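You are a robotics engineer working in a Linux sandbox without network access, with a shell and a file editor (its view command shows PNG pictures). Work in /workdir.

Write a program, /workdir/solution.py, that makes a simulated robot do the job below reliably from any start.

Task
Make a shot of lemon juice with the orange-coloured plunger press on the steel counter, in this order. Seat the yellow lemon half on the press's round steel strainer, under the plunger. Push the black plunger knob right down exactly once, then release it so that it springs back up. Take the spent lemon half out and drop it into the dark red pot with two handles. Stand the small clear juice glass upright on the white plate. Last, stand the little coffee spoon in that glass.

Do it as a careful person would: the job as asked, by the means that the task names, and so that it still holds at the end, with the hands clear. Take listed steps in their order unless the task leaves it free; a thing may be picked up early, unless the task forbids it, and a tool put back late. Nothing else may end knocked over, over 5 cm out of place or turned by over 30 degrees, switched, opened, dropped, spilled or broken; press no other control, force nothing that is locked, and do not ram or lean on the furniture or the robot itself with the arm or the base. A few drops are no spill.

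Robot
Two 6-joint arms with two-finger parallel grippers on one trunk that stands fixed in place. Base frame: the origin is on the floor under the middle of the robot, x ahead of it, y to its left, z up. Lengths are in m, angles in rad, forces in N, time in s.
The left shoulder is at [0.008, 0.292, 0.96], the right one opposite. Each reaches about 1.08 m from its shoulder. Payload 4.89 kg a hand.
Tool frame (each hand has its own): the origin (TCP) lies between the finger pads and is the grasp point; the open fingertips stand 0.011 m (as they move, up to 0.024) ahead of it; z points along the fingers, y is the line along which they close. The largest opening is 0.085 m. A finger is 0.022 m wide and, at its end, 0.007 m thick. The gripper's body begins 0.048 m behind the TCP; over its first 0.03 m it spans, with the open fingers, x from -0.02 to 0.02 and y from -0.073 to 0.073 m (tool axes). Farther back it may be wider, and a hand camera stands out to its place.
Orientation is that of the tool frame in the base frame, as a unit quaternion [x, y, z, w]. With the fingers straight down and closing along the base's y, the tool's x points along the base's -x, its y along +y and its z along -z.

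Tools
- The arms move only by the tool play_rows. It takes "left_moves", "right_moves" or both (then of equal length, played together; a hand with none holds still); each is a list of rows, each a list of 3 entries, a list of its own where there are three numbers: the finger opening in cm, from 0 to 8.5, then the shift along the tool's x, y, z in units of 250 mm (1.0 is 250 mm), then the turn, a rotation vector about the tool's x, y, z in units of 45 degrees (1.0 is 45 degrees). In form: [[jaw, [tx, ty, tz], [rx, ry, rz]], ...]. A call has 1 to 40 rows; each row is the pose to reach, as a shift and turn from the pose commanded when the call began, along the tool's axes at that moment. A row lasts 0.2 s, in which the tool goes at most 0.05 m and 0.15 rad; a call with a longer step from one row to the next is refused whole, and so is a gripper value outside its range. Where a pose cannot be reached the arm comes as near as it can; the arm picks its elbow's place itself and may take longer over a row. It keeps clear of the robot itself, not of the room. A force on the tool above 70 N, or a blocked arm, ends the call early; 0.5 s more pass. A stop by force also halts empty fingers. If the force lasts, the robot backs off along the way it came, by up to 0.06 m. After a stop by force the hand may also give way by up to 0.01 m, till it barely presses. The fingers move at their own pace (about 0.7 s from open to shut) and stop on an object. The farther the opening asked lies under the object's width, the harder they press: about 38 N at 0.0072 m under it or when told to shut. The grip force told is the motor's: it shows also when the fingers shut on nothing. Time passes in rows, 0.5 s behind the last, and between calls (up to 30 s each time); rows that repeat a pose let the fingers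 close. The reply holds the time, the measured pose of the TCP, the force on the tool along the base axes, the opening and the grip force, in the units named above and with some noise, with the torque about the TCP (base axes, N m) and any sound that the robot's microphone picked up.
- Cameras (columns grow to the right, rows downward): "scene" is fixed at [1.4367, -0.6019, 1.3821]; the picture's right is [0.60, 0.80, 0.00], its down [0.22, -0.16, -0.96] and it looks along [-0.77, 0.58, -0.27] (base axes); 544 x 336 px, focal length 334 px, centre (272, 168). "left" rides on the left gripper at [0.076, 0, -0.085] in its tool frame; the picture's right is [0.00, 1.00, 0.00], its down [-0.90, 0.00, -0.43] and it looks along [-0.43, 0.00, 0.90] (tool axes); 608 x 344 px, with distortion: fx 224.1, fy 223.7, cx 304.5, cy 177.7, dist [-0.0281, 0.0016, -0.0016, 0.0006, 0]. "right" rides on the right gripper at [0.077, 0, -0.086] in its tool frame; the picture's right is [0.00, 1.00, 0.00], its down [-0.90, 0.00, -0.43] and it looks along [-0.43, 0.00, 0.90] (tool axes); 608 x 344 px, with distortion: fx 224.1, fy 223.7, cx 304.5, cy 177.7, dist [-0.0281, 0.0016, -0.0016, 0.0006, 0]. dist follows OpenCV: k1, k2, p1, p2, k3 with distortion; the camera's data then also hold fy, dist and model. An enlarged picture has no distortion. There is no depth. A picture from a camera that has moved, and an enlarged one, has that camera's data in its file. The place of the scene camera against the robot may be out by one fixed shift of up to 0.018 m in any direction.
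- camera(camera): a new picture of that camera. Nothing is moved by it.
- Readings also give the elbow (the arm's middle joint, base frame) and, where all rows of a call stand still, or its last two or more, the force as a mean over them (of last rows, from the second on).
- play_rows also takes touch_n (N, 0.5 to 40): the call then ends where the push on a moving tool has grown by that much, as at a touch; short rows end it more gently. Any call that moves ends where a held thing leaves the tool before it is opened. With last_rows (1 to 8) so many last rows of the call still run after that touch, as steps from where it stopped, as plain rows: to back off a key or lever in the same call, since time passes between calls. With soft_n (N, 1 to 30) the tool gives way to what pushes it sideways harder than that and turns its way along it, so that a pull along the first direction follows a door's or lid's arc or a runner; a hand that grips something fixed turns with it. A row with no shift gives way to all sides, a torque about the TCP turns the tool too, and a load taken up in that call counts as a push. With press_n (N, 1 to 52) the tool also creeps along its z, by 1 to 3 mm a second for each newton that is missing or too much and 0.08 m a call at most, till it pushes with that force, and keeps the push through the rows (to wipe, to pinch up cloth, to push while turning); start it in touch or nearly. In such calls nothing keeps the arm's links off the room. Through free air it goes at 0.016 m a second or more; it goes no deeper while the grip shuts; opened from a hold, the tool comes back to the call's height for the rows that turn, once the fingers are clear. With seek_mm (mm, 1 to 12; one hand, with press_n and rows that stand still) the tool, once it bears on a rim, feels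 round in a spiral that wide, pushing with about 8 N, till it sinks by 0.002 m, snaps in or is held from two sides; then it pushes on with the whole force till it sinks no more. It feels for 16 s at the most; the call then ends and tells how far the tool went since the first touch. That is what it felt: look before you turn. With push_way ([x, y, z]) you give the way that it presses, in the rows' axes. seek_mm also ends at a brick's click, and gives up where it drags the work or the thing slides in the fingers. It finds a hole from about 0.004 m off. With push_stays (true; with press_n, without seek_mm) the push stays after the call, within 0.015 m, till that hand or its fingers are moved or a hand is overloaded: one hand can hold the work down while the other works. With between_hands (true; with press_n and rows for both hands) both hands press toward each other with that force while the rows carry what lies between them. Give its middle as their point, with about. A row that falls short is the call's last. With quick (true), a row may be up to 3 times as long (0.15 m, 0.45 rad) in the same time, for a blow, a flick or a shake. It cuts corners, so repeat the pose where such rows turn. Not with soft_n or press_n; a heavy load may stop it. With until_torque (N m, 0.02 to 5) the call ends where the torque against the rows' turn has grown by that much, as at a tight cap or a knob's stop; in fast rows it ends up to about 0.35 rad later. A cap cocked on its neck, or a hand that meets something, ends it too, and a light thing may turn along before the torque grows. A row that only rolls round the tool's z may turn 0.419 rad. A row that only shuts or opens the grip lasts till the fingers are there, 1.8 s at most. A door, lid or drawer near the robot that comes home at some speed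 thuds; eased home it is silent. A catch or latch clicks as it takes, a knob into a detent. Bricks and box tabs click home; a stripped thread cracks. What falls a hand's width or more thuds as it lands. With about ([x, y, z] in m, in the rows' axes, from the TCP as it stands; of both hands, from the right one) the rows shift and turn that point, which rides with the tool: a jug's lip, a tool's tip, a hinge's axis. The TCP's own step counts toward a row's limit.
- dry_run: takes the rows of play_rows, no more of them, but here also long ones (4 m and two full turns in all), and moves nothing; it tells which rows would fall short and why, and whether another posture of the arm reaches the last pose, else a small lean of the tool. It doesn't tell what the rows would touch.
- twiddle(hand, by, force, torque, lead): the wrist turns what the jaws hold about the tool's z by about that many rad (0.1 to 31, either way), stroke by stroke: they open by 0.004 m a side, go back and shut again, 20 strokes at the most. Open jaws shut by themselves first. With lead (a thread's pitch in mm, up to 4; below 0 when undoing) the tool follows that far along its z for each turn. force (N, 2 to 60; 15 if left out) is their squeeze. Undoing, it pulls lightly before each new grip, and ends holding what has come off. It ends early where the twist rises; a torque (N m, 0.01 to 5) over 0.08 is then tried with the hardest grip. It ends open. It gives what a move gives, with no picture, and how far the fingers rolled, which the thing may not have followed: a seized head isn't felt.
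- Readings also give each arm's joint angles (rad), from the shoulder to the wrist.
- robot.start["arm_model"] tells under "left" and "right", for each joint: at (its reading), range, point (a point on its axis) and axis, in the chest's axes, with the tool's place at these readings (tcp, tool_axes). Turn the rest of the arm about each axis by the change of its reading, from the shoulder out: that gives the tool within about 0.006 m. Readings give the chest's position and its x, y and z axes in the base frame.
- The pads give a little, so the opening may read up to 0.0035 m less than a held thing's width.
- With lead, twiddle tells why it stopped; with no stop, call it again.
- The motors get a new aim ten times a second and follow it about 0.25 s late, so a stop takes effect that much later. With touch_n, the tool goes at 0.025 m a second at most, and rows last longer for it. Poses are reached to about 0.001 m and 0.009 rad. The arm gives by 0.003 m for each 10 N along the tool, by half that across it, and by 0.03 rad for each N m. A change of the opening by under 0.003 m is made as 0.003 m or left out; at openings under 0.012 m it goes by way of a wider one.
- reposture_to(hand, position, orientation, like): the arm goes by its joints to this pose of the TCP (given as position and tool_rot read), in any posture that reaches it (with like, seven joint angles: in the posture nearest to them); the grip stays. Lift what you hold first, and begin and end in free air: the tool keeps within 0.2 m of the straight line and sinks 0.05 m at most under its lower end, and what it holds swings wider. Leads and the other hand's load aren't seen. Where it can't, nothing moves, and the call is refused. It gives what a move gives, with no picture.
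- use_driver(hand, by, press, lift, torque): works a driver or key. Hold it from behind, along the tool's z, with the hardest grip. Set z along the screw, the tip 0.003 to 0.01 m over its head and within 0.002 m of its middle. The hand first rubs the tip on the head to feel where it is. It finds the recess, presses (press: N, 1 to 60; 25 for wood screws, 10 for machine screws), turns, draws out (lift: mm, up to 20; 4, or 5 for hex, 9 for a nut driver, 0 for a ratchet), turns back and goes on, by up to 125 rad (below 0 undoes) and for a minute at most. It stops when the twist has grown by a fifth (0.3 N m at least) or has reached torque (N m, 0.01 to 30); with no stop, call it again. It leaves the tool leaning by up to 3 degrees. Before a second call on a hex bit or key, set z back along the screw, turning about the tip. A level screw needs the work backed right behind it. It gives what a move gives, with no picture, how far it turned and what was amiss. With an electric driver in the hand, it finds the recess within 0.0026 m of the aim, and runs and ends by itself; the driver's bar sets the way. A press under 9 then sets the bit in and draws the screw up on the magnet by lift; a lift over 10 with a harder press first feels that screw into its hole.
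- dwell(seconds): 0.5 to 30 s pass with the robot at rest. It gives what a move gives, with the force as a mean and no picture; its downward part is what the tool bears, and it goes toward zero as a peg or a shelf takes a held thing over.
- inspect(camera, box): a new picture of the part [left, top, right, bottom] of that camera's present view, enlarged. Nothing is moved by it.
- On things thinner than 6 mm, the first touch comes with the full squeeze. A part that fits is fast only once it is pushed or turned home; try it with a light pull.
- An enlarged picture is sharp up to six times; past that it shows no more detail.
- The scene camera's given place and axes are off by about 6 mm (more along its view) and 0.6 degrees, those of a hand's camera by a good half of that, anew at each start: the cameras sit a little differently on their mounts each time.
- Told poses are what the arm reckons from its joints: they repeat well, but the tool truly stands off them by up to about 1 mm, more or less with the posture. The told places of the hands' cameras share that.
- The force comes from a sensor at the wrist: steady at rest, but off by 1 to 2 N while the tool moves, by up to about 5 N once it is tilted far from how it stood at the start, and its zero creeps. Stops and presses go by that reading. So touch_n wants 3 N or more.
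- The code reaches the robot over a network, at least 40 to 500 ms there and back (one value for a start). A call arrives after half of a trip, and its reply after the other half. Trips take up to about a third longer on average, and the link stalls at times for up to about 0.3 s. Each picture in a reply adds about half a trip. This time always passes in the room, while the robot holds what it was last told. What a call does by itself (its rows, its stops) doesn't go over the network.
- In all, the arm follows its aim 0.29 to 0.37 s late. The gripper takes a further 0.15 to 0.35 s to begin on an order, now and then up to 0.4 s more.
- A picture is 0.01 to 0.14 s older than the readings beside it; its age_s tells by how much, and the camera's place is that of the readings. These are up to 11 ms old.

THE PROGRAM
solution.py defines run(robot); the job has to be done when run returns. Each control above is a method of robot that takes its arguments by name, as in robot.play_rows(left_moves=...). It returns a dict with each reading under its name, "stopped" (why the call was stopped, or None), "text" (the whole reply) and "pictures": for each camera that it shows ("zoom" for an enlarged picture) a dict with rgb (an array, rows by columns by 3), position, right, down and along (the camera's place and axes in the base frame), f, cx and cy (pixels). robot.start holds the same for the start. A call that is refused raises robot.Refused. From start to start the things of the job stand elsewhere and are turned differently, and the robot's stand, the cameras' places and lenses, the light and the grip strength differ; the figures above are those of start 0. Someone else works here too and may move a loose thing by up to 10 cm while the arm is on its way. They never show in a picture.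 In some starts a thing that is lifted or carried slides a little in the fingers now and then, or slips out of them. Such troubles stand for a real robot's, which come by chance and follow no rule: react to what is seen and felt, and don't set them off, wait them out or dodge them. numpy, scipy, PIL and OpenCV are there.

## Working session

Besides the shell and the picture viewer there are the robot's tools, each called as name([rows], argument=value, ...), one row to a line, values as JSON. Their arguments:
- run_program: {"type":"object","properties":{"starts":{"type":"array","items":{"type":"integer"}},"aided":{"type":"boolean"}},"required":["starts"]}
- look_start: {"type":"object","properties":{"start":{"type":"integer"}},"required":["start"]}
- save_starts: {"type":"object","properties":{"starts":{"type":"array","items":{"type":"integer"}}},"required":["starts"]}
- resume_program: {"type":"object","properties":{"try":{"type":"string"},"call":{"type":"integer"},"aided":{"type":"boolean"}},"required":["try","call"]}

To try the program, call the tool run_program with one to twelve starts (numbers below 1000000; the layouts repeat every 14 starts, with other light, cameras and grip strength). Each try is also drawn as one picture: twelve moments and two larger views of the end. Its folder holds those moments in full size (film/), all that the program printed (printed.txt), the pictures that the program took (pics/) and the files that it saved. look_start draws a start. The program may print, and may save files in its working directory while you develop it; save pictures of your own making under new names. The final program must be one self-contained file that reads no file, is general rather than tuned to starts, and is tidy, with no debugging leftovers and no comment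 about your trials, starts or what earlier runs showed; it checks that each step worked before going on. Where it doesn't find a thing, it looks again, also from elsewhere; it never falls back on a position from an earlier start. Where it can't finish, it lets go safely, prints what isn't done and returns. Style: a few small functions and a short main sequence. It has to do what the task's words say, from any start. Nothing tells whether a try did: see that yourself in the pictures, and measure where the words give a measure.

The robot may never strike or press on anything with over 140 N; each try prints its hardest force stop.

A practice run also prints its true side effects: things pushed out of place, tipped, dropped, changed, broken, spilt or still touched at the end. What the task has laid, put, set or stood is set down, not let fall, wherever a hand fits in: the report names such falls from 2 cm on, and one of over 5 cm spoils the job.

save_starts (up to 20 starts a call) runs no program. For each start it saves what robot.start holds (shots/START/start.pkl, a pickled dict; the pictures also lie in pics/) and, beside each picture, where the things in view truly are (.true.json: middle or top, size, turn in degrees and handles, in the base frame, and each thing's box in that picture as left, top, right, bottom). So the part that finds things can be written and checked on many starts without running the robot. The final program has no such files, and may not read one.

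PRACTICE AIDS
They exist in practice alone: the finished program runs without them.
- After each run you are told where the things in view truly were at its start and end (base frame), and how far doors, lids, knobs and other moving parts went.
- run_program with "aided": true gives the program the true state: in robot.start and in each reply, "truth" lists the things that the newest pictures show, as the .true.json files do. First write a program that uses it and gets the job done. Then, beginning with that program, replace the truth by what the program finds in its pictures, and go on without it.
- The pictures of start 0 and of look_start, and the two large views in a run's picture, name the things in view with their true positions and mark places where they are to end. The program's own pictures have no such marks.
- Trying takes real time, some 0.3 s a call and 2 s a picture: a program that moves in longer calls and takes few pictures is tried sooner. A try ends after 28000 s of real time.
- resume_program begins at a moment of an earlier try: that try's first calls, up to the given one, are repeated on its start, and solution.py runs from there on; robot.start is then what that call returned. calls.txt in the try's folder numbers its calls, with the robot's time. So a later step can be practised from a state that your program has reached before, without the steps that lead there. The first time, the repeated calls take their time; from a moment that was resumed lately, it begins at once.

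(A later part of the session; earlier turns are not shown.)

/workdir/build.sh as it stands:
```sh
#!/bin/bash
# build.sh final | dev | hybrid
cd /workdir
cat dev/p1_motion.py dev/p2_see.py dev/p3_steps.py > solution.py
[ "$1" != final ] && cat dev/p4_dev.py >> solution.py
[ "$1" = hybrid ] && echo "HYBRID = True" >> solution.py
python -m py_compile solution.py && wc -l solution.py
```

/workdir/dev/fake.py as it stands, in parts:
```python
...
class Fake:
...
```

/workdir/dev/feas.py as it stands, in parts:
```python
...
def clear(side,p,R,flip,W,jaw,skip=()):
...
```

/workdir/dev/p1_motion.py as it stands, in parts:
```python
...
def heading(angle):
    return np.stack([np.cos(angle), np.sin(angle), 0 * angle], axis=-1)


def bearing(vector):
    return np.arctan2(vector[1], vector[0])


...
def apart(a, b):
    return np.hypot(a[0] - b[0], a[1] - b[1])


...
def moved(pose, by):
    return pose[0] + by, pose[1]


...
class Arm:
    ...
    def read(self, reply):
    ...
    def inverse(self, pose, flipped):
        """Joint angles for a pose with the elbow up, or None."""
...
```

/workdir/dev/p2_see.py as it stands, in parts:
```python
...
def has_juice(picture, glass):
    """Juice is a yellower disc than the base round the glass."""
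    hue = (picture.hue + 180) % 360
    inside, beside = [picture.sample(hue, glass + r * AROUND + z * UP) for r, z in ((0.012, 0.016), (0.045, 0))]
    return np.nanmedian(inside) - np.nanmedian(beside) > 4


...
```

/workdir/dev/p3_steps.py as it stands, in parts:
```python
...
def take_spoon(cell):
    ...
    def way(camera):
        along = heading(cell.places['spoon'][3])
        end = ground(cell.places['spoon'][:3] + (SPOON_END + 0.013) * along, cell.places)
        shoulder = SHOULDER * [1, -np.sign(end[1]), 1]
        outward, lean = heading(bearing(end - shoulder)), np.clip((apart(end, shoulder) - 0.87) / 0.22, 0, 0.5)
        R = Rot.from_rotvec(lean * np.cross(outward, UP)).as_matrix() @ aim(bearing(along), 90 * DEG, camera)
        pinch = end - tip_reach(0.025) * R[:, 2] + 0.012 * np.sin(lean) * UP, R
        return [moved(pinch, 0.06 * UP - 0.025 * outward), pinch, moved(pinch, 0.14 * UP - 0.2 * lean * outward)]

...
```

```bash
cd /workdir; cat dev/fake.py; cat dev/p4_dev.py; diff <(sed -n '/def take_spoon/,/return arm, tip/p' dev/old/p3*020*) <(sed -n '/def take_spoon/,/return arm, tip/p' dev/p3_steps.py)
```

```text
"""Kinematic stand-in for the robot: checks plans offline with the true places."""
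import sys, pickle, json, numpy as np, io, contextlib, time, os, re
from scipy.spatial.transform import Rotation as Rot
ns={}
exec(''.join(open(f'/workdir/dev/{f}.py').read() for f in ('p1_motion','p2_see','p3_steps','p4_dev')),ns)
ns['DUMP']=False
class Pic:
    def __init__(s,*a): s.eye=np.zeros(3)
def finder(name):
    def find(picture,spot,reach,places):
        t=ns['true_place'](name); return (2 if np.abs(t[:2]-spot[:2]).max()<reach else 0),t
    return find
ns.update(Picture=Pic,camera_shift=lambda p:(1,np.zeros(3)),FINDERS={n:finder(n) for n in ns['NAMES']},find_press=finder('press'),has_juice=lambda *a:True,handle_shows=lambda *a:float(ns['TRUTH']['coffee spoon'].get('tilt',0)>45))
class Fake:
    class Refused(Exception): pass
    def __init__(s,i,jit=None):
        s.start=pickle.load(open(f'/workdir/shots/{i}/start.pkl','rb'))
        th={}
        for c in ['left','right','scene']:
            for t in json.load(open(f'/workdir/shots/{i}/pics/000_{c}.true.json'))['things']: th[t['name']]=t
        if jit: jit(th)
        s.th=th; s.start['truth']=list(th.values()); s.state=dict(s.start); s.k={a:ns['Arm'](s,a) for a in ('left','right')}; s.t=0; s.held=None; s.pics=0
    def put(s,side,p,R,q):
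        a=s.k[side]; a.p,a.R,a.q=p,R,q; a.flipped=bool(q[4]<0)
        s.state.update({side+'_position':a.p,side+'_tool_rot':Rot.from_matrix(a.R).as_quat(),side+'_joint angles':np.insert(a.q,2,0),'t':s.t})
    def reposture_to(s,hand,position,orientation,like):
        s.t+=3.4; s.put(hand,np.array(position),Rot.from_quat(orientation).as_matrix(),np.delete(like,2)); return dict(s.state)
    def play_rows(s,left_moves=None,right_moves=None,**kw):
        side='left' if left_moves else 'right'; a=s.k[side]; p0,R0=a.p,a.R; stopped=None
        for j,t,r in (left_moves or right_moves):
            p=p0+R0@np.array(t)*.25; R=R0@Rot.from_rotvec(np.array(r)*np.pi/4).as_matrix()
            assert np.linalg.norm(p-a.p)<=0.05 and Rot.from_matrix(a.R.T@R).magnitude()<=0.15
            q=a.inverse((p,R),a.flipped)
            if q is None: print('!!!unreachable',p.round(3)); q=a.q
            s.t+=max(.2,np.linalg.norm(p-a.p)/0.025*('touch_n' in kw)); s.put(side,p,R,q)
            if 'touch_n' in kw and j==0 and 1.29<p[2]<1.312: stopped='as much as was asked'; break
            if kw.get('touch_n')==4 and p[2]<0.955: stopped='as much as was asked'; break
        s.t+=.8
        if j<5 and s.held is None and s.state[side+'_gripper_width']>j/100+0.005:
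            for n,w in (('small glass',0.059),('lemon half',0.052),('coffee spoon',0.011)):
                if np.linalg.norm(s.th[n]['centre']-a.p)<0.055 and j/100<w and s.held is None: s.held=n,w,a.R.T@(s.th[n]['centre']-a.p),side
        if s.held and s.held[3]==side:
            n,w,d,_=s.held; c=a.p+a.R@d; t=s.th[n]; dz=c[2]-t['centre'][2]
            s.th[n]=dict(t,centre=c.round(4).tolist(),foot_top_z=[z+dz for z in t['foot_top_z']],tilt=60 if n=='coffee spoon' else 0)
            if j/100>w: s.held=None
        mine=s.held and s.held[3]==side
        s.state.update({side+'_gripper_width':s.held[1] if mine else j/100,side+'_grasp_force':20 if mine else 0})
        return dict(s.state,text='',stopped=stopped)
    def inspect(s,**k): s.pics+=1; return dict(pictures={'zoom':None},truth=list(s.th.values()))
    def dwell(s,**k): return dict(s.state)
os.makedirs('/tmp/fk',exist_ok=True); os.chdir('/tmp/fk')
def go(i,jit=None):
    f=Fake(i,jit); buf=io.StringIO(); t0=time.time(); ns['TRUTH'].clear()
    try:
        with contextlib.redirect_stdout(buf): ns['run'](f)
    except Exception as e:
        import traceback; traceback.print_exc()
    out=''
    for l in buf.getvalue().split('\n'):
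        if l.startswith('=='): out+=' |'
        elif l and not l.startswith(('  t=','PIC','align')): out+=' '+re.sub(r' +',' ',l.replace('plan ','').replace('gaps ','').replace('right','R').replace('left','L').replace(' False','').replace(' True','f').replace('0.0','.0'))
    print(i,'cpu',round(time.time()-t0),'t',round(f.t),'pics',f.pics,out)
if __name__=='__main__':
    for i in map(int,sys.argv[1:]): go(i)


# ---------------------------------------------------------------- development wrapper: logs against the truth
import pickle
NAMES = {'press': 'citrus press strainer', 'pot': 'enamel pot', 'plate': 'serving platter', 'lemon': 'lemon half',
         'glass': 'small glass', 'spoon': 'coffee spoon'}
TRUTH, LAST, COUNT, HYBRID, DUMP = {}, {}, [0], False, True
_rows, _zoom, _best, _attempt, _calibrate, _align = Arm.rows, Arm.zoom, Cell.best, attempt, Arm.calibrate, Arm.align


def log(*words):
    print(*words, file=open('log.txt', 'a') if DUMP else None)


def true_place(name):
    t = TRUTH.get(NAMES[name])
    if t is None:
        return None
    if name == 'spoon':
        return np.r_[at(t['centre'], t['foot_top_z'][0]) + 0.04 * heading(t['yaw'] * DEG), t['yaw'] * DEG]
    return at(t['top'], BASE_TOP) if name == 'press' else at(t['centre'], t['foot_top_z'][0])


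def dump(label, **more):
    COUNT[0] += 1
    if DUMP:
        arm = LAST['arm']
        pickle.dump(dict(pic=LAST['data'], truth=dict(TRUTH), seen=LAST['seen'], p=arm.p, R=arm.R, width=arm.width, side=arm.side, label=label,
                         mount=(arm.eye_turn @ (EYE + arm.eye_shift), EYE_AXES @ arm.eye_turn.T), **more), open(f'{COUNT[0]:03d}_{label}.pkl', 'wb'))


def rows(arm, poses, **options):
    reply = _rows(arm, poses, **options)
    log(f"  t={reply['t']:.1f} {arm.side[0]} p={arm.p.round(4)} err={((arm.p - poses[-1][0]) * 1000).round(1)} F={arm.force.round(1)} w={arm.width} g={arm.squeeze}",
          options or '', (reply['stopped'] or '')[:90], [l for l in reply['text'].split('\n') if 'heard' in l or 'out of reach' in l] or '')
    return reply


def zoom(arm, box):
    reply = arm.robot.inspect(camera=arm.side, box=np.ravel(box).astype(int).tolist())
    for t in ([] if TRUTH else arm.robot.start.get('truth', [])) + reply.get('truth', []):
        TRUTH[t['name']] = t
    LAST.update(arm=arm, data=reply['pictures']['zoom'], seen=[t['name'] for t in reply.get('truth', [])])
    return reply['pictures']['zoom']


def logged(name, find):
    def finder(picture, spot, reach, places):
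        score, place = find(picture, spot, reach, places)
        dump(name, spot=spot, reach=reach, places=dict(places), result=(score, place))
        true, note = true_place(name), ''
        if true is not None:
            there = NAMES[name] in LAST['seen'] and np.abs(true[:2] - spot[:2]).max() < reach
            error = np.linalg.norm((place - true)[:3])
            if name == 'spoon' and np.cos(place[3] - true[3]) < 0.97:
                error += 0.1
            limit = 0.006 + 0.025 * np.linalg.norm(picture.eye - true[:3])
            note = 'WRONG' if score > 1 and error > limit else 'MISSED' if there and score <= 1 else ''
            tilt = TRUTH[NAMES[name]].get('tilt')
            note = f"err={((place - true)[:3] * 1000).round(1) if error < 0.2 else ''} {'tilt %s' % tilt if tilt else ''} {note}"
        log(f'PIC {COUNT[0]} {name} {LAST["arm"].side[0]} rng={np.linalg.norm(picture.eye - place[:3]):.2f} score={score:.2f} at={place.round(3)}', note)
        if HYBRID and ('WRONG' in note or 'MISSED' in note):
            return (1.5, true) if there else (0, place)
        return score, place
    return finder


def checked(label, check):
    def checker(picture, glass):
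        result = check(picture, glass)
        dump(label, spot=glass, result=result)
        log(f'PIC {COUNT[0]} {label} {LAST["arm"].side[0]}', result)
        return result
    return checker


def best(cell, way, choices, outline, flips=(False,), but=None, **more):
    arm, flipped, choice = _best(cell, way, choices, outline, flips, but, **more)
    places, poses = {name: place for name, place in cell.places.items() if name != but}, way(*choice)
    poses = poses[:1] + route(poses, 0.04, 0.3)
    log('plan', arm.side, flipped, np.round(np.array(choice) / DEG).astype(int), 'gaps',
          distance(np.vstack([p + outline @ R.T for p, R in poses]), places).min().round(3),
          (distance(np.vstack([arm.forward(arm.inverse(pose, flipped))[2] for pose in poses]), places).min() - 0.055).round(3))
    return arm, flipped, choice


def calibrate(arm):
    if arm.width > OPEN - 0.001:
        _calibrate(arm)
        dump('fingers')
        log(f'PIC {COUNT[0]} fingers {arm.side[0]} trust={arm.eye_trust:.2f}', (1000 * EYE_AXES @ arm.eye_shift).round(1))


def align(arm, seen, known):
    _align(arm, seen, known)
    log('align', arm.side, (Rot.from_matrix(arm.eye_turn).as_rotvec() / DEG).round(2))


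def attempt(cell, step):
    log('==', step.__name__)
    return _attempt(cell, step)


Arm.rows, Arm.zoom, Cell.best, Arm.calibrate, Arm.align = rows, zoom, best, calibrate, align
FINDERS = {name: logged(name, find) for name, find in FINDERS.items()}
find_press, has_juice, handle_shows = FINDERS['press'], checked('juice', has_juice), checked('stood', handle_shows)
5c5
<         end = ground(cell.places['spoon'][:3] - (SPOON_LENGTH / 2 - 0.013) * along, cell.places)
---
>         end = ground(cell.places['spoon'][:3] + (SPOON_END + 0.013) * along, cell.places)
10c10
<         return [moved(pinch, 0.06 * UP - 0.025 * outward), pinch, moved(pinch, 0.16 * UP - 0.08 * outward)]
---
>         return [moved(pinch, 0.06 * UP - 0.025 * outward), pinch, moved(pinch, 0.14 * UP - 0.2 * lean * outward)]
23c23
<     tip, along = arm.R.T @ (spoon + SPOON_LENGTH / 2 * along + 0.005 * UP - arm.p), arm.R.T @ along
---
>     tip, along = arm.R.T @ (spoon + SPOON_TIP * along + 0.005 * UP - arm.p), arm.R.T @ along
```

```bash
cd /workdir; sed -i 's/np.nanmedian(beside) > 4/np.nanmedian(beside) > 2/' dev/p2_see.py
python dev/fake.py 13
cat > /tmp/t13.py <<'E'
import sys; sys.path.insert(0,'/workdir/dev')
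import fake, numpy as np, json
ns=fake.ns
from scipy.spatial.transform import Rotation as Rot
for i in range(14):
    f=fake.Fake(i); ns['TRUTH'].clear(); ns['TRUTH'].update(f.th)
    sp=ns['true_place']('spoon'); pr=ns['true_place']('press')
    H,B,AP,UP,DEG=ns['heading'],ns['bearing'],ns['apart'],ns['UP'],ns['DEG']
    along=H(sp[3]); end=sp[:3]+(ns['SPOON_END']+0.013)*along
    sh=ns['SHOULDER']; outward=H(B(end-sh)); lean=np.clip((AP(end,sh)-0.87)/0.22,0,0.5)
    a=f.k['right']; res=[]
    for cam in (1,-1):
        R=Rot.from_rotvec(lean*np.cross(outward,UP)).as_matrix()@ns['aim'](B(along),90*DEG,cam)
        p=end-ns['tip_reach'](0.025)*R[:,2]
        res.append([a.inverse((p+d,R),False) is not None for d in (0*UP,0.06*UP-0.025*outward,0.14*UP-0.2*lean*outward,0.14*UP-0.04*outward,0.14*UP-0.06*outward,0.14*UP-0.08*outward)])
    print(i,end.round(3),'edge',round(end[0]-(pr[0]-0.24),3),'dist',round(AP(end,sh),3),'lean',round(lean,2),np.array(res).astype(int).tolist())
E
python /tmp/t13.py
```

```text
13 cpu 7 t 364 pics 93  | L [ 0 57] .094 0.146 | Lf [-10 15 0] .025 .086 | R [30 40] .011 .086 | L [-10 15] .032 0.169 | | L [ 0 20] .011 .073 | Lf [-10 15 -25] .016 .081 | stand the spoon in the glass: there is no clear way to reach it stand the spoon in the glass: there is no clear way to reach it stand the spoon in the glass: there is no clear way to reach it stand the spoon in the glass: there is no clear way to reach it stand the spoon in the glass: there is no clear way to reach it Not done: stand the spoon in the glass
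0 [ 0.698 -0.451  0.88 ] edge 0.058 dist 0.639 lean 0.0 [[1, 1, 1, 1, 1, 1], [1, 1, 1, 1, 1, 1]]
1 [ 0.765 -0.473  0.88 ] edge 0.225 dist 0.707 lean 0.0 [[1, 1, 1, 1, 1, 1], [0, 0, 0, 0, 0, 0]]
2 [ 0.894 -0.52   0.88 ] edge 0.254 dist 0.84 lean 0.0 [[1, 1, 1, 1, 1, 1], [1, 1, 1, 1, 1, 1]]
3 [ 0.731 -0.513  0.88 ] edge 0.141 dist 0.677 lean 0.0 [[1, 1, 1, 1, 1, 1], [1, 1, 1, 1, 1, 1]]
4 [ 0.737 -0.321  0.88 ] edge 0.147 dist 0.684 lean 0.0 [[1, 1, 1, 1, 1, 1], [1, 1, 1, 1, 1, 1]]
5 [ 0.676 -0.481  0.88 ] edge 0.136 dist 0.619 lean 0.0 [[1, 1, 1, 1, 1, 1], [1, 1, 1, 1, 1, 1]]
6 [ 0.878 -0.577  0.88 ] edge 0.188 dist 0.833 lean 0.0 [[1, 1, 1, 1, 1, 1], [1, 1, 1, 1, 1, 1]]
7 [ 0.87 -0.51  0.88] edge 0.23 dist 0.814 lean 0.0 [[1, 1, 1, 1, 1, 1], [1, 1, 1, 1, 1, 1]]
8 [ 0.84  -0.305  0.88 ] edge 0.1 dist 0.789 lean 0.0 [[1, 1, 1, 1, 1, 1], [1, 1, 1, 1, 1, 1]]
9 [ 0.768 -0.322  0.88 ] edge 0.178 dist 0.715 lean 0.0 [[1, 1, 1, 1, 1, 1], [1, 1, 1, 1, 1, 1]]
10 [ 0.857 -0.536  0.88 ] edge 0.167 dist 0.806 lean 0.0 [[1, 1, 1, 1, 1, 1], [1, 1, 1, 1, 1, 1]]
11 [ 0.539 -0.481  0.879] edge -0.001 dist 0.482 lean 0.0 [[1, 1, 1, 1, 1, 1], [1, 1, 1, 1, 1, 1]]
12 [ 0.949 -0.52   0.88 ] edge 0.259 dist 0.895 lean 0.11 [[1, 1, 1, 1, 1, 1], [1, 1, 1, 1, 1, 1]]
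13 [ 0.921 -0.339  0.88 ] edge 0.231 dist 0.865 lean 0.0 [[1, 1, 0, 1, 1, 1], [1, 1, 0, 1, 1, 1]]
```

```bash
cd /workdir; python - <<'E'
s=open('dev/p3_steps.py').read()
old="""        outward, lean = heading(bearing(end - shoulder)), np.clip((apart(end, shoulder) - 0.87) / 0.22, 0, 0.5)
"""
new="""        outward, far = heading(bearing(end - shoulder)), apart(end, shoulder)
        lean, back = np.clip((far - 0.85) / 0.22, 0, 0.5), np.clip(far - 0.78, 0, 0.1)
"""
assert old in s
s=s.replace(old,new).replace("moved(pinch, 0.14 * UP - 0.2 * lean * outward)","moved(pinch, 0.14 * UP - back * outward)")
open('dev/p3_steps.py','w').write(s)
E
cat > /tmp/t14.py <<'E'
import sys; sys.path.insert(0,'/workdir/dev')
import fake, numpy as np, json
ns=fake.ns
from scipy.spatial.transform import Rotation as Rot
f=fake.Fake(0); a=f.k['right']
H,B,AP,UP,DEG=ns['heading'],ns['bearing'],ns['apart'],ns['UP'],ns['DEG']
sh=ns['SHOULDER']
for l0 in (0.87,0.85):
  print(l0)
  for far in np.arange(0.45,1.06,0.03):
    ok=[]
    for y in (-0.65,-0.45,-0.25):
      n=0
      for yaw in np.arange(0,360,10)*DEG:
        end=np.array([sh[0]+np.sqrt(far**2-(y-sh[1])**2),y,0.88]); outward=H(B(end-sh))
        lean,back=np.clip((far-l0)/0.22,0,0.5),np.clip(far-0.78,0,0.1)
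        good=False
        for cam in (1,-1):
            R=Rot.from_rotvec(lean*np.cross(outward,UP)).as_matrix()@ns['aim'](yaw,90*DEG,cam)
            p=end-ns['tip_reach'](0.025)*R[:,2]
            good|=all(a.inverse((p+d,R),False) is not None for d in (0*UP,0.06*UP-0.025*outward,0.14*UP-back*outward))
        n+=good
      ok.append(n)
    print(round(far,2),ok,end=' ; ')
  print()
E
python /tmp/t14.py; nproc; (for i in 0 1 2 3 4 5 6 7 8 9 10 11 12 13; do python dev/fake.py $i & [ $((i%4)) = 3 ] && wait; done; wait) | cut -c1-330
```

```text
0.87
0.45 [36, 36, 36] ; 0.48 [36, 36, 36] ; 0.51 [36, 36, 36] ; 0.54 [36, 36, 36] ; 0.57 [36, 36, 36] ; 0.6 [36, 36, 36] ; 0.63 [36, 36, 36] ; 0.66 [36, 36, 36] ; 0.69 [36, 36, 36] ; 0.72 [36, 36, 36] ; 0.75 [36, 36, 36] ; 0.78 [36, 36, 36] ; 0.81 [36, 36, 36] ; 0.84 [36, 36, 36] ; 0.87 [36, 36, 36] ; 0.9 [36, 36, 36] ; 0.93 [36, 36, 36] ; 0.96 [36, 36, 36] ; 0.99 [36, 36, 36] ; 1.02 [36, 36, 36] ; 1.05 [0, 0, 0] ; 
0.85
0.45 [36, 36, 36] ; 0.48 [36, 36, 36] ; 0.51 [36, 36, 36] ; 0.54 [36, 36, 36] ; 0.57 [36, 36, 36] ; 0.6 [36, 36, 36] ; 0.63 [36, 36, 36] ; 0.66 [36, 36, 36] ; 0.69 [36, 36, 36] ; 0.72 [36, 36, 36] ; 0.75 [36, 36, 36] ; 0.78 [36, 36, 36] ; 0.81 [36, 36, 36] ; 0.84 [36, 36, 36] ; 0.87 [36, 36, 36] ; 0.9 [36, 36, 36] ; 0.93 [36, 36, 36] ; 0.96 [36, 36, 36] ; 0.99 [36, 36, 36] ; 1.02 [36, 36, 36] ; 1.05 [0, 0, 0] ; 
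2
3 cpu 17 t 340 pics 70  | R [ 0 57] .099 0.13 | | R [40 30] .01 .036 | R [20 15] .032 0.169 | | L [-10 10] .011 .068 | Rf [ 20 15 -25] .016 .086 | R [57] .036 0.175 R [0] .014 .038
1 cpu 17 t 350 pics 70  | L [ 0 57] .099 0.129 | | R [20 40] .011 .034 | L [-20 15] .032 0.145 | | L [-30 0] .011 .064 | Rf [20 15 0] .016 .083 | R [57] .036 0.13 R [10] .014 .022
2 cpu 18 t 395 pics 74  | R [ 0 57] .099 0.139 | Lf [-30 15 0] .025 .086 | R [10 30] .011 0.112 | R [20 15] .032 0.169 | | L [-10 10] .011 .069 | Rf [10 15 0] .016 .081 | R [57] .071 0.101 R [0] .014 .069
0 cpu 18 t 384 pics 74  | L [ 0 57] .087 0.136 | Lf [-30 15 0] .007 .062 | L [-60 -30] .01 .047 | L [-20 15] .032 0.141 | | L [-30 0] .011 .059 | Lf [-20 15 -25] .016 .081 | R [-57] .071 0.183 R [30] .014 .097
7 cpu 17 t 346 pics 70  | R [ 0 57] .083 0.122 | | L [-60 -40] .011 .047 | R [20 15] .032 0.169 | | L [-10 20] .011 .08 | Rf [10 15 0] .016 .082 | R [57] .071 0.125 R [0] .014 0.103
6 cpu 17 t 397 pics 74  | R [20 57] .099 0.16 | Rf [0 8 0] .018 .057 | R [10 30] .01 .057 | R [10 15] .032 0.169 | | L [-10 10] .011 .076 | Rf [ 10 15 -25] .016 .081 | R [57] .044 0.148 R [-10] .014 .069
4 cpu 18 t 384 pics 74  | L [-20 57] .07 0.17 | Lf [-10 15 0] .025 .086 | L [-50 -20] .011 .049 | L [-10 15] .032 0.161 | | L [-20 10] .011 .08 | Lf [-10 15 -25] .016 .081 | R [-57] .036 0.175 R [0] .014 .057
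5 cpu 18 t 377 pics 74  | R [ 0 57] .085 0.132 | Lf [-20 15 0] .024 .063 | R [-10 0] .011 0.1 | R [20 15] .032 0.169 | | L [-10 10] .011 .072 | Rf [10 15 0] .016 .081 | R [57] .065 0.191 R [0] .014 .08
10 cpu 15 t 349 pics 70  | R [ 0 57] .099 0.136 | | R [30 30] .01 .028 | R [20 15] .032 0.169 | | L [-30 -10] .011 .053 | Rf [ 20 15 -25] .016 .083 | R [-57] .036 0.175 R [30] .014 .024
9 cpu 16 t 349 pics 70  | L [ 0 57] .07 .089 | | R [70 40] .011 .085 | L [-20 15] .032 0.12 | | L [ 0 10] .011 .053 | Rf [20 15 0] .016 .083 | R [-57] .057 0.177 R [30] .014 .023
8 cpu 16 t 402 pics 74  | L [ 0 57] .062 0.119 | Lf [10 8 0] .02 .054 | R [50 40] .01 .065 | L [-20 15] .032 0.128 | | L [ 0 10] .011 .061 | Lf [ 10 15 -25] .016 .072 | R [-57] .071 0.185 R [-10] .014 .071
11 cpu 17 t 394 pics 74  | L [ 0 57] .099 0.129 | Lf [-20 15 0] .024 .08 | R [10 40] .01 .075 | L [-20 15] .032 0.16 | | L [-30 0] .011 .079 | Rf [ 20 15 -25] .016 .081 | R [-57] .036 0.187 R [-20] .015 .085
12 cpu 8 t 400 pics 74  | L [ 0 57] .099 0.146 | Lf [-10 15 0] .025 .086 | R [60 40] .01 .064 | L [-10 15] .032 0.169 | | L [ 0 20] .011 .072 | Lf [-10 15 -25] .016 .081 | R [57] .022 0.147 R [10] .015 .068
13 cpu 8 t 392 pics 74  | L [ 0 57] .094 0.146 | Lf [-10 15 0] .025 .086 | R [30 40] .011 .086 | L [-10 15] .032 0.169 | | L [ 0 20] .011 .073 | Lf [-10 15 -25] .016 .081 | R [57] .067 0.142 R [10] .013 .051
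```

```bash
cd /workdir; sed -i 's/np.clip((far - 0.85) \/ 0.22/np.clip((far - 0.87) \/ 0.22/' dev/p3_steps.py; python dev/fake.py 13 12 | cut -c1-330; ./build.sh dev; tail -2 solution.py
```

```text
13 cpu 7 t 394 pics 74  | L [ 0 57] .094 0.146 | Lf [-10 15 0] .025 .086 | R [30 40] .011 .086 | L [-10 15] .032 0.169 | | L [ 0 20] .011 .073 | Lf [-10 15 -25] .016 .081 | R [57] .071 0.124 R [10] .014 .059
12 cpu 5 t 401 pics 74  | L [ 0 57] .099 0.146 | Lf [-10 15 0] .025 .086 | R [60 40] .01 .064 | L [-10 15] .032 0.169 | | L [ 0 20] .011 .072 | Lf [-10 15 -25] .016 .081 | R [57] .029 0.126 R [10] .015 .069
1090 solution.py
FINDERS = {name: logged(name, find) for name, find in FINDERS.items()}
find_press, has_juice, handle_shows = FINDERS['press'], checked('juice', has_juice), checked('stood', handle_shows)
```

run_program(starts=[40,41,42,43,44,45,46,47,48,49,50,51], aided=true)

```text
start 40: the program ran to its end; ended at 479 s after 247 calls; force stops 0; side effects: none; picture: runs/022_start40/film.png
truly, at the start (base frame, m): lemon half middle [0.84, -0.114, 0.902], turned 82.0 degrees; citrus press strainer top [0.93, 0.09, 1.034], turned 90.0 degrees; citrus press plunger middle [0.93, 0.09, 1.193], slid to -0.0 (shut 0.0, open 0.086); enamel pot middle [0.957, 0.464, 0.94], turned -159.0 degrees; small glass middle [0.891, 0.097, 0.942], turned -109.0 degrees; serving platter middle [0.834, -0.154, 0.894], turned 82.0 degrees; coffee spoon middle [0.95, -0.474, 0.885], turned 89.0 degrees
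truly, at the end (base frame, m): lemon half middle [0.979, 0.472, 0.894], turned 73.0 degrees; citrus press strainer top [0.93, 0.09, 1.034], turned 90.0 degrees; citrus press plunger middle [0.93, 0.09, 1.193], slid to -0.0 (shut 0.0, open 0.086); enamel pot middle [0.957, 0.464, 0.94], turned -159.0 degrees; small glass middle [0.828, -0.159, 0.939], turned -130.0 degrees; serving platter middle [0.834, -0.154, 0.894], turned 82.0 degrees; coffee spoon middle [0.842, -0.156, 0.954], turned -166.0 degrees
truly, parts that move: citrus press plunger slides from 0 (shut) to 86 (open) mm: -0 at the start, -0 to 75.6 on the way, -0 at the end; napkin drawer slides from 0 (shut) to 400 (open) mm: 0 at the start, 0 to 0 on the way, 0 at the end; brava sauce pump head slides from 0 (shut) to 30 (open) mm: -0 at the start, -0 to -0 on the way, -0 at the end; alioli pump head slides from 0 (shut) to 30 (open) mm: -0 at the start, -0 to -0 on the way, -0 at the end; roll drawer slides from 0 (shut) to 400 (open) mm: 0 at the start, 0 to 0 on the way, 0 at the end

start 41: the program ran to its end; ended at 522 s after 282 calls; force stops 0; side effects: none; picture: runs/022_start41/film.png
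truly, at the start (base frame, m): lemon half middle [0.806, -0.121, 0.902], turned -162.0 degrees; citrus press strainer top [0.93, 0.09, 1.034], turned 90.0 degrees; citrus press plunger middle [0.93, 0.09, 1.193], slid to -0.0 (shut 0.0, open 0.086); enamel pot middle [0.956, 0.396, 0.94], turned 1.0 degrees; small glass middle [0.896, 0.075, 0.942], turned 98.0 degrees; serving platter middle [0.844, -0.109, 0.894], turned -162.0 degrees; coffee spoon middle [0.901, -0.382, 0.885], turned -116.0 degrees
truly, at the end (base frame, m): citrus press strainer top [0.93, 0.09, 1.034], turned 90.0 degrees; citrus press plunger middle [0.93, 0.09, 1.193], slid to -0.0 (shut 0.0, open 0.086); enamel pot middle [0.956, 0.396, 0.94], turned 1.0 degrees; small glass middle [0.835, -0.116, 0.939], turned 98.0 degrees; serving platter middle [0.844, -0.109, 0.894], turned -162.0 degrees; coffee spoon middle [0.841, -0.114, 0.95], turned -170.0 degrees
truly, parts that move: citrus press plunger slides from 0 (shut) to 86 (open) mm: -0 at the start, -0 to 77.9 on the way, -0 at the end; napkin drawer slides from 0 (shut) to 400 (open) mm: 0 at the start, 0 to 0 on the way, 0 at the end; brava sauce pump head slides from 0 (shut) to 30 (open) mm: -0 at the start, -0 to -0 on the way, -0 at the end; roll drawer slides from 0 (shut) to 400 (open) mm: 0 at the start, 0 to 0 on the way, 0 at the end; alioli pump head slides from 0 (shut) to 30 (open) mm: -0 at the start, -0 to -0 on the way, -0 at the end; toaster browning dial turns from 0 (shut) to 250 (open) degrees: 100 at the start, 100 to 100 on the way, 100 at the end; toaster lever slides from 0 (shut) to 76 (open) mm: -0 at the start, -0 to -0 on the way, -0 at the end
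drop the lemon into the pot: stopped in row 12 (left hand): the held thing left the tool
stand the glass on the plate: the glass has been moved

start 42: the program ran to its end; ended at 648 s after 272 calls; force stops 0; side effects: none; picture: runs/022_start42/film.png
truly, at the start (base frame, m): lemon half middle [0.744, -0.207, 0.902], turned -83.0 degrees; citrus press strainer top [0.88, 0.04, 1.034], turned 90.0 degrees; citrus press plunger middle [0.88, 0.04, 1.193], slid to -0.0 (shut 0.0, open 0.086); enamel pot middle [0.774, 0.434, 0.94], turned -40.0 degrees; small glass middle [0.923, 0.05, 0.942], turned -157.0 degrees; serving platter middle [0.739, -0.167, 0.894], turned -83.0 degrees; coffee spoon middle [0.716, -0.408, 0.885], turned 66.0 degrees
truly, at the end (base frame, m): lemon half middle [0.801, 0.441, 0.897], turned -42.0 degrees; citrus press strainer top [0.88, 0.04, 1.034], turned 90.0 degrees; citrus press plunger middle [0.88, 0.04, 1.193], slid to -0.0 (shut 0.0, open 0.086); enamel pot middle [0.774, 0.434, 0.94], turned -40.0 degrees; small glass middle [0.731, -0.166, 0.939], turned 175.0 degrees; serving platter middle [0.739, -0.167, 0.894], turned -83.0 degrees; coffee spoon middle [0.736, -0.162, 0.95], turned -149.0 degrees; heat lamp switch middle [0.869, 0.35, 1.432], turned to -30.0 degrees (shut -30.0, open 30.0)
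truly, parts that move: citrus press plunger slides from 0 (shut) to 86 (open) mm: -0 at the start, -0 to 77.9 on the way, -0 at the end; napkin drawer slides from 0 (shut) to 400 (open) mm: 0 at the start, 0 to 0 on the way, 0 at the end; brava sauce pump head slides from 0 (shut) to 30 (open) mm: -0 at the start, -0 to -0 on the way, -0 at the end; dish cupboard left door turns from 0 (shut) to 105 (open) degrees: 0 at the start, 0 to 0 on the way, 0 at the end; roll drawer slides from 0 (shut) to 400 (open) mm: 0 at the start, 0 to 0 on the way, 0 at the end; toaster browning dial turns from 0 (shut) to 250 (open) degrees: 100 at the start, 100 to 100 on the way, 100 at the end; alioli pump head slides from 0 (shut) to 30 (open) mm: -0 at the start, -0 to -0 on the way, -0 at the end; heat lamp switch turns from -30 (shut) to 30 (open) degrees: -30 at the start, -30 to -30 on the way, -30 at the end
stand the glass on the plate: the glass has been moved
stand the glass on the plate: the glass has been moved

start 43: the program ran to its end; ended at 431 s after 225 calls; force stops 0; side effects: none; picture: runs/022_start43/film.png
truly, at the start (base frame, m): lemon half middle [0.759, -0.177, 0.902], turned -158.0 degrees; citrus press strainer top [0.78, 0.04, 1.034], turned 90.0 degrees; citrus press plunger middle [0.78, 0.04, 1.193], slid to -0.0 (shut 0.0, open 0.086); enamel pot middle [0.698, 0.429, 0.94], turned 82.0 degrees; small glass middle [0.78, 0.04, 0.942], turned -90.0 degrees; serving platter middle [0.796, -0.162, 0.894], turned -158.0 degrees; coffee spoon middle [0.721, -0.457, 0.885], turned 160.0 degrees
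truly, at the end (base frame, m): citrus press strainer top [0.78, 0.04, 1.034], turned 90.0 degrees; citrus press plunger middle [0.78, 0.04, 1.193], slid to -0.0 (shut 0.0, open 0.086); enamel pot middle [0.698, 0.429, 0.94], turned 82.0 degrees; small glass middle [0.791, -0.159, 0.939], turned -88.0 degrees; serving platter middle [0.796, -0.162, 0.894], turned -158.0 degrees; coffee spoon middle [0.797, -0.159, 0.95], turned -176.0 degrees
truly, parts that move: citrus press plunger slides from 0 (shut) to 86 (open) mm: -0 at the start, -0 to 76.3 on the way, -0 at the end; napkin drawer slides from 0 (shut) to 400 (open) mm: 0 at the start, 0 to 0 on the way, 0 at the end; alioli pump head slides from 0 (shut) to 30 (open) mm: -0 at the start, -0 to -0 on the way, -0 at the end; brava sauce pump head slides from 0 (shut) to 30 (open) mm: -0 at the start, -0 to -0 on the way, -0 at the end; roll drawer slides from 0 (shut) to 400 (open) mm: 0 at the start, 0 to 0 on the way, 0 at the end; toaster browning dial turns from 0 (shut) to 250 (open) degrees: 100 at the start, 100 to 100 on the way, 100 at the end; toaster lever slides from 0 (shut) to 76 (open) mm: -0 at the start, -0 to -0 on the way, -0 at the end

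start 44: the program ran to its end; ended at 790 s after 378 calls; force stops 0; side effects: none; picture: runs/022_start44/film.png
truly, at the start (base frame, m): lemon half middle [0.759, -0.28, 0.902], turned -166.0 degrees; citrus press strainer top [0.88, -0.06, 1.034], turned 90.0 degrees; citrus press plunger middle [0.88, -0.06, 1.193], slid to -0.0 (shut 0.0, open 0.086); enamel pot middle [0.976, 0.323, 0.94], turned -74.0 degrees; small glass middle [0.902, -0.028, 0.942], turned 121.0 degrees; serving platter middle [0.798, -0.27, 0.894], turned -166.0 degrees; coffee spoon middle [0.875, -0.478, 0.885], turned 114.0 degrees
truly, at the end (base frame, m): lemon half middle [1.004, 0.317, 0.893], turned -111.0 degrees; citrus press strainer top [0.88, -0.06, 1.034], turned 90.0 degrees; citrus press plunger middle [0.88, -0.06, 1.193], slid to -0.0 (shut 0.0, open 0.086); enamel pot middle [0.976, 0.323, 0.94], turned -74.0 degrees; small glass middle [0.783, -0.271, 0.939], turned 122.0 degrees; serving platter middle [0.798, -0.27, 0.894], turned -166.0 degrees; coffee spoon middle [0.789, -0.273, 0.951], turned -179.0 degrees
truly, parts that move: citrus press plunger slides from 0 (shut) to 86 (open) mm: -0 at the start, -0 to 76.3 on the way, -0 at the end; brava sauce pump head slides from 0 (shut) to 30 (open) mm: -0 at the start, -0 to -0 on the way, -0 at the end; napkin drawer slides from 0 (shut) to 400 (open) mm: 0 at the start, 0 to 0 on the way, 0 at the end; roll drawer slides from 0 (shut) to 400 (open) mm: 0 at the start, 0 to 0 on the way, 0 at the end; lemon drawer slides from 0 (shut) to 400 (open) mm: 0 at the start, 0 to 0 on the way, 0 at the end; alioli pump head slides from 0 (shut) to 30 (open) mm: -0 at the start,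 -0 to -0 on the way, -0 at the end; toaster browning dial turns from 0 (shut) to 250 (open) degrees: 100 at the start, 100 to 100 on the way, 100 at the end; toaster lever slides from 0 (shut) to 76 (open) mm: -0 at the start, -0 to -0 on the way, -0 at the end
put the glass under the spout: the glass has been moved
drop the lemon into the pot: stopped in row 3 (left hand): the held thing left the tool
drop the lemon into the pot: stopped in row 5 (left hand): the held thing left the tool
stand the spoon in the glass: the spoon is not in the fingers
stand the spoon in the glass: the spoon is not where it was

start 45: the program ran to its end; ended at 558 s after 299 calls; force stops 0; side effects: none; picture: runs/022_start45/film.png
truly, at the start (base frame, m): lemon half middle [0.807, -0.171, 0.902], turned 69.0 degrees; citrus press strainer top [0.83, -0.01, 1.034], turned 90.0 degrees; citrus press plunger middle [0.83, -0.01, 1.193], slid to -0.0 (shut 0.0, open 0.086); enamel pot middle [0.764, 0.302, 0.94], turned 142.0 degrees; small glass middle [0.83, -0.01, 0.942], turned -90.0 degrees; serving platter middle [0.793, -0.209, 0.894], turned 69.0 degrees; coffee spoon middle [0.702, -0.476, 0.885], turned 128.0 degrees
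truly, at the end (base frame, m): lemon half middle [0.786, 0.302, 0.897], turned 70.0 degrees; citrus press strainer top [0.83, -0.01, 1.034], turned 90.0 degrees; citrus press plunger middle [0.83, -0.01, 1.193], slid to -0.0 (shut 0.0, open 0.086); enamel pot middle [0.764, 0.302, 0.94], turned 142.0 degrees; small glass middle [0.796, -0.202, 0.939], turned -88.0 degrees; serving platter middle [0.793, -0.209, 0.894], turned 69.0 degrees; coffee spoon middle [0.806, -0.2, 0.952], turned -178.0 degrees
truly, parts that move: citrus press plunger slides from 0 (shut) to 86 (open) mm: -0 at the start, -0 to 77 on the way, -0 at the end; brava sauce pump head slides from 0 (shut) to 30 (open) mm: -0 at the start, -0 to -0 on the way, -0 at the end; alioli pump head slides from 0 (shut) to 30 (open) mm: -0 at the start, -0 to -0 on the way, -0 at the end; napkin drawer slides from 0 (shut) to 400 (open) mm: 0 at the start, 0 to 0 on the way, 0 at the end; roll drawer slides from 0 (shut) to 400 (open) mm: 0 at the start, 0 to 0 on the way, 0 at the end; toaster browning dial turns from 0 (shut) to 250 (open) degrees: 100 at the start, 100 to 100 on the way, 100 at the end; toaster lever slides from 0 (shut) to 76 (open) mm: -0 at the start, -0 to -0 on the way, -0 at the end
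drop the lemon into the pot: stopped in row 5 (left hand): the held thing left the tool
stand the glass on the plate: the glass has been moved
stand the glass on the plate: the glass has been moved
stand the glass on the plate: the glass has been moved

start 46: the program ran to its end; ended at 429 s after 240 calls; force stops 0; side effects: none; picture: runs/022_start46/film.png
truly, at the start (base frame, m): lemon half middle [0.711, -0.045, 0.902], turned 117.0 degrees; citrus press strainer top [0.83, 0.19, 1.034], turned 90.0 degrees; citrus press plunger middle [0.83, 0.19, 1.193], slid to -0.0 (shut 0.0, open 0.086); enamel pot middle [0.771, 0.507, 0.94], turned -55.0 degrees; small glass middle [0.787, 0.182, 0.942], turned -18.0 degrees; serving platter middle [0.729, -0.081, 0.894], turned 117.0 degrees; coffee spoon middle [0.776, -0.296, 0.885], turned 32.0 degrees
truly, at the end (base frame, m): lemon half middle [0.799, 0.511, 0.894], turned -176.0 degrees; citrus press strainer top [0.83, 0.19, 1.034], turned 90.0 degrees; citrus press plunger middle [0.83, 0.19, 1.193], slid to -0.0 (shut 0.0, open 0.086); enamel pot middle [0.771, 0.507, 0.94], turned -55.0 degrees; small glass middle [0.728, -0.082, 0.939], turned -53.0 degrees; serving platter middle [0.729, -0.081, 0.894], turned 117.0 degrees; coffee spoon middle [0.741, -0.084, 0.954], turned 176.0 degrees
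truly, parts that move: citrus press plunger slides from 0 (shut) to 86 (open) mm: -0 at the start, -0 to 74.5 on the way, -0 at the end; napkin drawer slides from 0 (shut) to 400 (open) mm: 0 at the start, 0 to 0 on the way, 0 at the end; brava sauce pump head slides from 0 (shut) to 30 (open) mm: -0 at the start, -0 to -0 on the way, -0 at the end; roll drawer slides from 0 (shut) to 400 (open) mm: 0 at the start, 0 to 0 on the way, 0 at the end; alioli pump head slides from 0 (shut) to 30 (open) mm: -0 at the start, -0 to -0 on the way, -0 at the end; toaster browning dial turns from 0 (shut) to 250 (open) degrees: 100 at the start, 100 to 100 on the way, 100 at the end; toaster lever slides from 0 (shut) to 76 (open) mm: -0 at the start, -0 to -0 on the way, -0 at the end

start 47: the program ran to its end; ended at 421 s after 240 calls; force stops 0; side effects: none; picture: runs/022_start47/film.png
truly, at the start (base frame, m): lemon half middle [0.645, -0.24, 0.902], turned 168.0 degrees; citrus press strainer top [0.78, -0.06, 1.034], turned 90.0 degrees; citrus press plunger middle [0.78, -0.06, 1.193], slid to -0.0 (shut 0.0, open 0.086); enamel pot middle [0.686, 0.296, 0.94], turned -161.0 degrees; small glass middle [0.797, -0.025, 0.942], turned -26.0 degrees; serving platter middle [0.684, -0.248, 0.894], turned 168.0 degrees; coffee spoon middle [0.632, -0.498, 0.885], turned -159.0 degrees
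truly, at the end (base frame, m): lemon half middle [0.715, 0.298, 0.895], turned -162.0 degrees; citrus press strainer top [0.78, -0.06, 1.034], turned 90.0 degrees; citrus press plunger middle [0.78, -0.06, 1.193], slid to -0.0 (shut 0.0, open 0.086); enamel pot middle [0.686, 0.296, 0.94], turned -161.0 degrees; small glass middle [0.687, -0.248, 0.939], turned -51.0 degrees; serving platter middle [0.684, -0.248, 0.894], turned 168.0 degrees; coffee spoon middle [0.693, -0.248, 0.951], turned -173.0 degrees
truly, parts that move: citrus press plunger slides from 0 (shut) to 86 (open) mm: -0 at the start, -0 to 73.7 on the way, -0 at the end; brava sauce pump head slides from 0 (shut) to 30 (open) mm: -0 at the start, -0 to -0 on the way, -0 at the end; alioli pump head slides from 0 (shut) to 30 (open) mm: -0 at the start, -0 to -0 on the way, -0 at the end; napkin drawer slides from 0 (shut) to 400 (open) mm: 0 at the start, 0 to 0 on the way, 0 at the end; roll drawer slides from 0 (shut) to 400 (open) mm: 0 at the start, 0 to 0 on the way, 0 at the end; toaster browning dial turns from 0 (shut) to 250 (open) degrees: 100 at the start, 100 to 100 on the way, 100 at the end; dish cupboard left door turns from 0 (shut) to 105 (open) degrees: 0 at the start, 0 to 0 on the way, 0 at the end

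start 48: the program ran to its end; ended at 493 s after 264 calls; force stops 0; side effects: none; picture: runs/022_start48/film.png
truly, at the start (base frame, m): lemon half middle [0.881, -0.372, 0.902], turned 22.0 degrees; citrus press strainer top [0.93, -0.11, 1.034], turned 90.0 degrees; citrus press plunger middle [0.93, -0.11, 1.193], slid to -0.0 (shut 0.0, open 0.086); enamel pot middle [0.894, 0.209, 0.94], turned 175.0 degrees; small glass middle [0.946, -0.076, 0.942], turned 37.0 degrees; serving platter middle [0.844, -0.388, 0.894], turned 22.0 degrees; coffee spoon middle [0.833, -0.577, 0.885], turned -180.0 degrees
truly, at the end (base frame, m): lemon half middle [0.926, 0.214, 0.892], turned 63.0 degrees; citrus press strainer top [0.93, -0.11, 1.034], turned 90.0 degrees; citrus press plunger middle [0.93, -0.11, 1.193], slid to -0.0 (shut 0.0, open 0.086); enamel pot middle [0.894, 0.209, 0.94], turned 175.0 degrees; small glass middle [0.823, -0.382, 0.939], turned 10.0 degrees; serving platter middle [0.844, -0.388, 0.894], turned 22.0 degrees; coffee spoon middle [0.829, -0.381, 0.951], turned 171.0 degrees
truly, parts that move: citrus press plunger slides from 0 (shut) to 86 (open) mm: -0 at the start, -0 to 77.9 on the way, -0 at the end; napkin drawer slides from 0 (shut) to 400 (open) mm: 0 at the start, 0 to 0 on the way, 0 at the end; brava sauce pump head slides from 0 (shut) to 30 (open) mm: -0 at the start, -0 to -0 on the way, -0 at the end; roll drawer slides from 0 (shut) to 400 (open) mm: 0 at the start, 0 to 0 on the way, 0 at the end; toaster browning dial turns from 0 (shut) to 250 (open) degrees: 100 at the start, 100 to 100 on the way, 100 at the end; toaster lever slides from 0 (shut) to 76 (open) mm: -0 at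 the start, -0 to -0 on the way, -0 at the end; toaster cancel button slides from 0 (shut) to 2 (open) mm: -0 at the start, -0 to -0 on the way, -0 at the end
stand the glass on the plate: the glass has been moved

start 49: the program ran to its end; ended at 501 s after 222 calls; force stops 0; side effects: none; picture: runs/022_start49/film.png
truly, at the start (base frame, m): lemon half middle [0.737, -0.219, 0.902], turned 106.0 degrees; citrus press strainer top [0.88, -0.06, 1.034], turned 90.0 degrees; citrus press plunger middle [0.88, -0.06, 1.193], slid to -0.0 (shut 0.0, open 0.086); enamel pot middle [0.796, 0.448, 0.94], turned 98.0 degrees; small glass middle [0.88, -0.06, 0.942], turned -90.0 degrees; serving platter middle [0.748, -0.258, 0.894], turned 106.0 degrees; coffee spoon middle [0.839, -0.545, 0.885], turned -131.0 degrees
truly, at the end (base frame, m): lemon half middle [0.824, 0.445, 0.897], turned 174.0 degrees; citrus press strainer top [0.88, -0.06, 1.034], turned 90.0 degrees; citrus press plunger middle [0.88, -0.06, 1.193], slid to -0.0 (shut 0.0, open 0.086); enamel pot middle [0.796, 0.448, 0.94], turned 98.0 degrees; small glass middle [0.742, -0.264, 0.939], turned -90.0 degrees; serving platter middle [0.748, -0.258, 0.894], turned 106.0 degrees; coffee spoon middle [0.748, -0.263, 0.951], turned 177.0 degrees
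truly, parts that move: citrus press plunger slides from 0 (shut) to 86 (open) mm: -0 at the start, -0 to 76.2 on the way, -0 at the end; brava sauce pump head slides from 0 (shut) to 30 (open) mm: -0 at the start, -0 to -0 on the way, -0 at the end; napkin drawer slides from 0 (shut) to 400 (open) mm: 0 at the start, 0 to 0 on the way, 0 at the end; roll drawer slides from 0 (shut) to 400 (open) mm: 0 at the start, 0 to 0 on the way, 0 at the end; alioli pump head slides from 0 (shut) to 30 (open) mm: -0 at the start, -0 to -0 on the way, -0 at the end; toaster browning dial turns from 0 (shut) to 250 (open) degrees: 100 at the start, 100 to 100 on the way, 100 at the end; toaster lever slides from 0 (shut) to 76 (open) mm: -0 at the start, -0 to -0 on the way, -0 at the end

start 50: the program ran to its end; ended at 527 s after 242 calls; force stops 0; side effects: none; picture: runs/022_start50/film.png
truly, at the start (base frame, m): lemon half middle [0.864, -0.049, 0.902], turned 79.0 degrees; citrus press strainer top [0.98, 0.09, 1.034], turned 90.0 degrees; citrus press plunger middle [0.98, 0.09, 1.193], slid to -0.0 (shut 0.0, open 0.086); enamel pot middle [0.898, 0.327, 0.94], turned 34.0 degrees; small glass middle [0.933, 0.098, 0.942], turned 11.0 degrees; serving platter middle [0.856, -0.088, 0.894], turned 79.0 degrees; coffee spoon middle [0.846, -0.351, 0.885], turned -83.0 degrees
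truly, at the end (base frame, m): lemon half middle [0.925, 0.317, 0.894], turned 89.0 degrees; citrus press strainer top [0.98, 0.09, 1.034], turned 90.0 degrees; citrus press plunger middle [0.98, 0.09, 1.193], slid to -0.0 (shut 0.0, open 0.086); enamel pot middle [0.898, 0.327, 0.94], turned 34.0 degrees; small glass middle [0.847, -0.083, 0.939], turned -7.0 degrees; serving platter middle [0.856, -0.088, 0.894], turned 78.0 degrees; coffee spoon middle [0.851, -0.079, 0.95], turned -141.0 degrees
truly, parts that move: citrus press plunger slides from 0 (shut) to 86 (open) mm: -0 at the start, -0 to 74.9 on the way, -0 at the end; napkin drawer slides from 0 (shut) to 400 (open) mm: 0 at the start, 0 to 0 on the way, 0 at the end; brava sauce pump head slides from 0 (shut) to 30 (open) mm: -0 at the start, -0 to -0 on the way, -0 at the end; roll drawer slides from 0 (shut) to 400 (open) mm: 0 at the start, 0 to 0 on the way, 0 at the end; dish cupboard left door turns from 0 (shut) to 105 (open) degrees: 0 at the start, 0 to 0 on the way, 0 at the end; alioli pump head slides from 0 (shut) to 30 (open) mm: -0 at the start, -0 to -0 on the way, -0 at the end
put the glass under the spout: the glass has been moved

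start 51: the program ran to its end; ended at 429 s after 229 calls; force stops 1, the hardest at 72 N; side effects: none; picture: runs/022_start51/film.png
truly, at the start (base frame, m): lemon half middle [0.896, -0.185, 0.902], turned -102.0 degrees; citrus press strainer top [0.83, 0.04, 1.034], turned 90.0 degrees; citrus press plunger middle [0.83, 0.04, 1.193], slid to -0.0 (shut 0.0, open 0.086); enamel pot middle [0.738, 0.29, 0.94], turned 166.0 degrees; small glass middle [0.83, 0.04, 0.942], turned -90.0 degrees; serving platter middle [0.904, -0.146, 0.894], turned -102.0 degrees; coffee spoon middle [0.793, -0.361, 0.885], turned -58.0 degrees
truly, at the end (base frame, m): lemon half middle [0.759, 0.282, 0.898], turned -111.0 degrees; citrus press strainer top [0.83, 0.04, 1.034], turned 90.0 degrees; citrus press plunger middle [0.83, 0.04, 1.193], slid to -0.0 (shut 0.0, open 0.086); enamel pot middle [0.738, 0.29, 0.94], turned 166.0 degrees; small glass middle [0.9, -0.147, 0.939], turned -86.0 degrees; serving platter middle [0.904, -0.146, 0.894], turned -102.0 degrees; coffee spoon middle [0.904, -0.141, 0.951], turned -146.0 degrees
truly, parts that move: citrus press plunger slides from 0 (shut) to 86 (open) mm: -0 at the start, -0 to 77.6 on the way, -0 at the end; napkin drawer slides from 0 (shut) to 400 (open) mm: 0 at the start, 0 to 0 on the way, 0 at the end; alioli pump head slides from 0 (shut) to 30 (open) mm: -0 at the start, -0 to -0 on the way, -0 at the end; brava sauce pump head slides from 0 (shut) to 30 (open) mm: -0 at the start, -0 to -0 on the way, -0 at the end; roll drawer slides from 0 (shut) to 400 (open) mm: 0 at the start, 0 to 0 on the way, 0 at the end; dish cupboard left door turns from 0 (shut) to 105 (open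) degrees: 0 at the start, 0 to 0 on the way, 0 at the end
push the plunger once: stopped in row 1 (left hand): the force on the tool passed its limit at 72 N (the readings are from after the stop)
```

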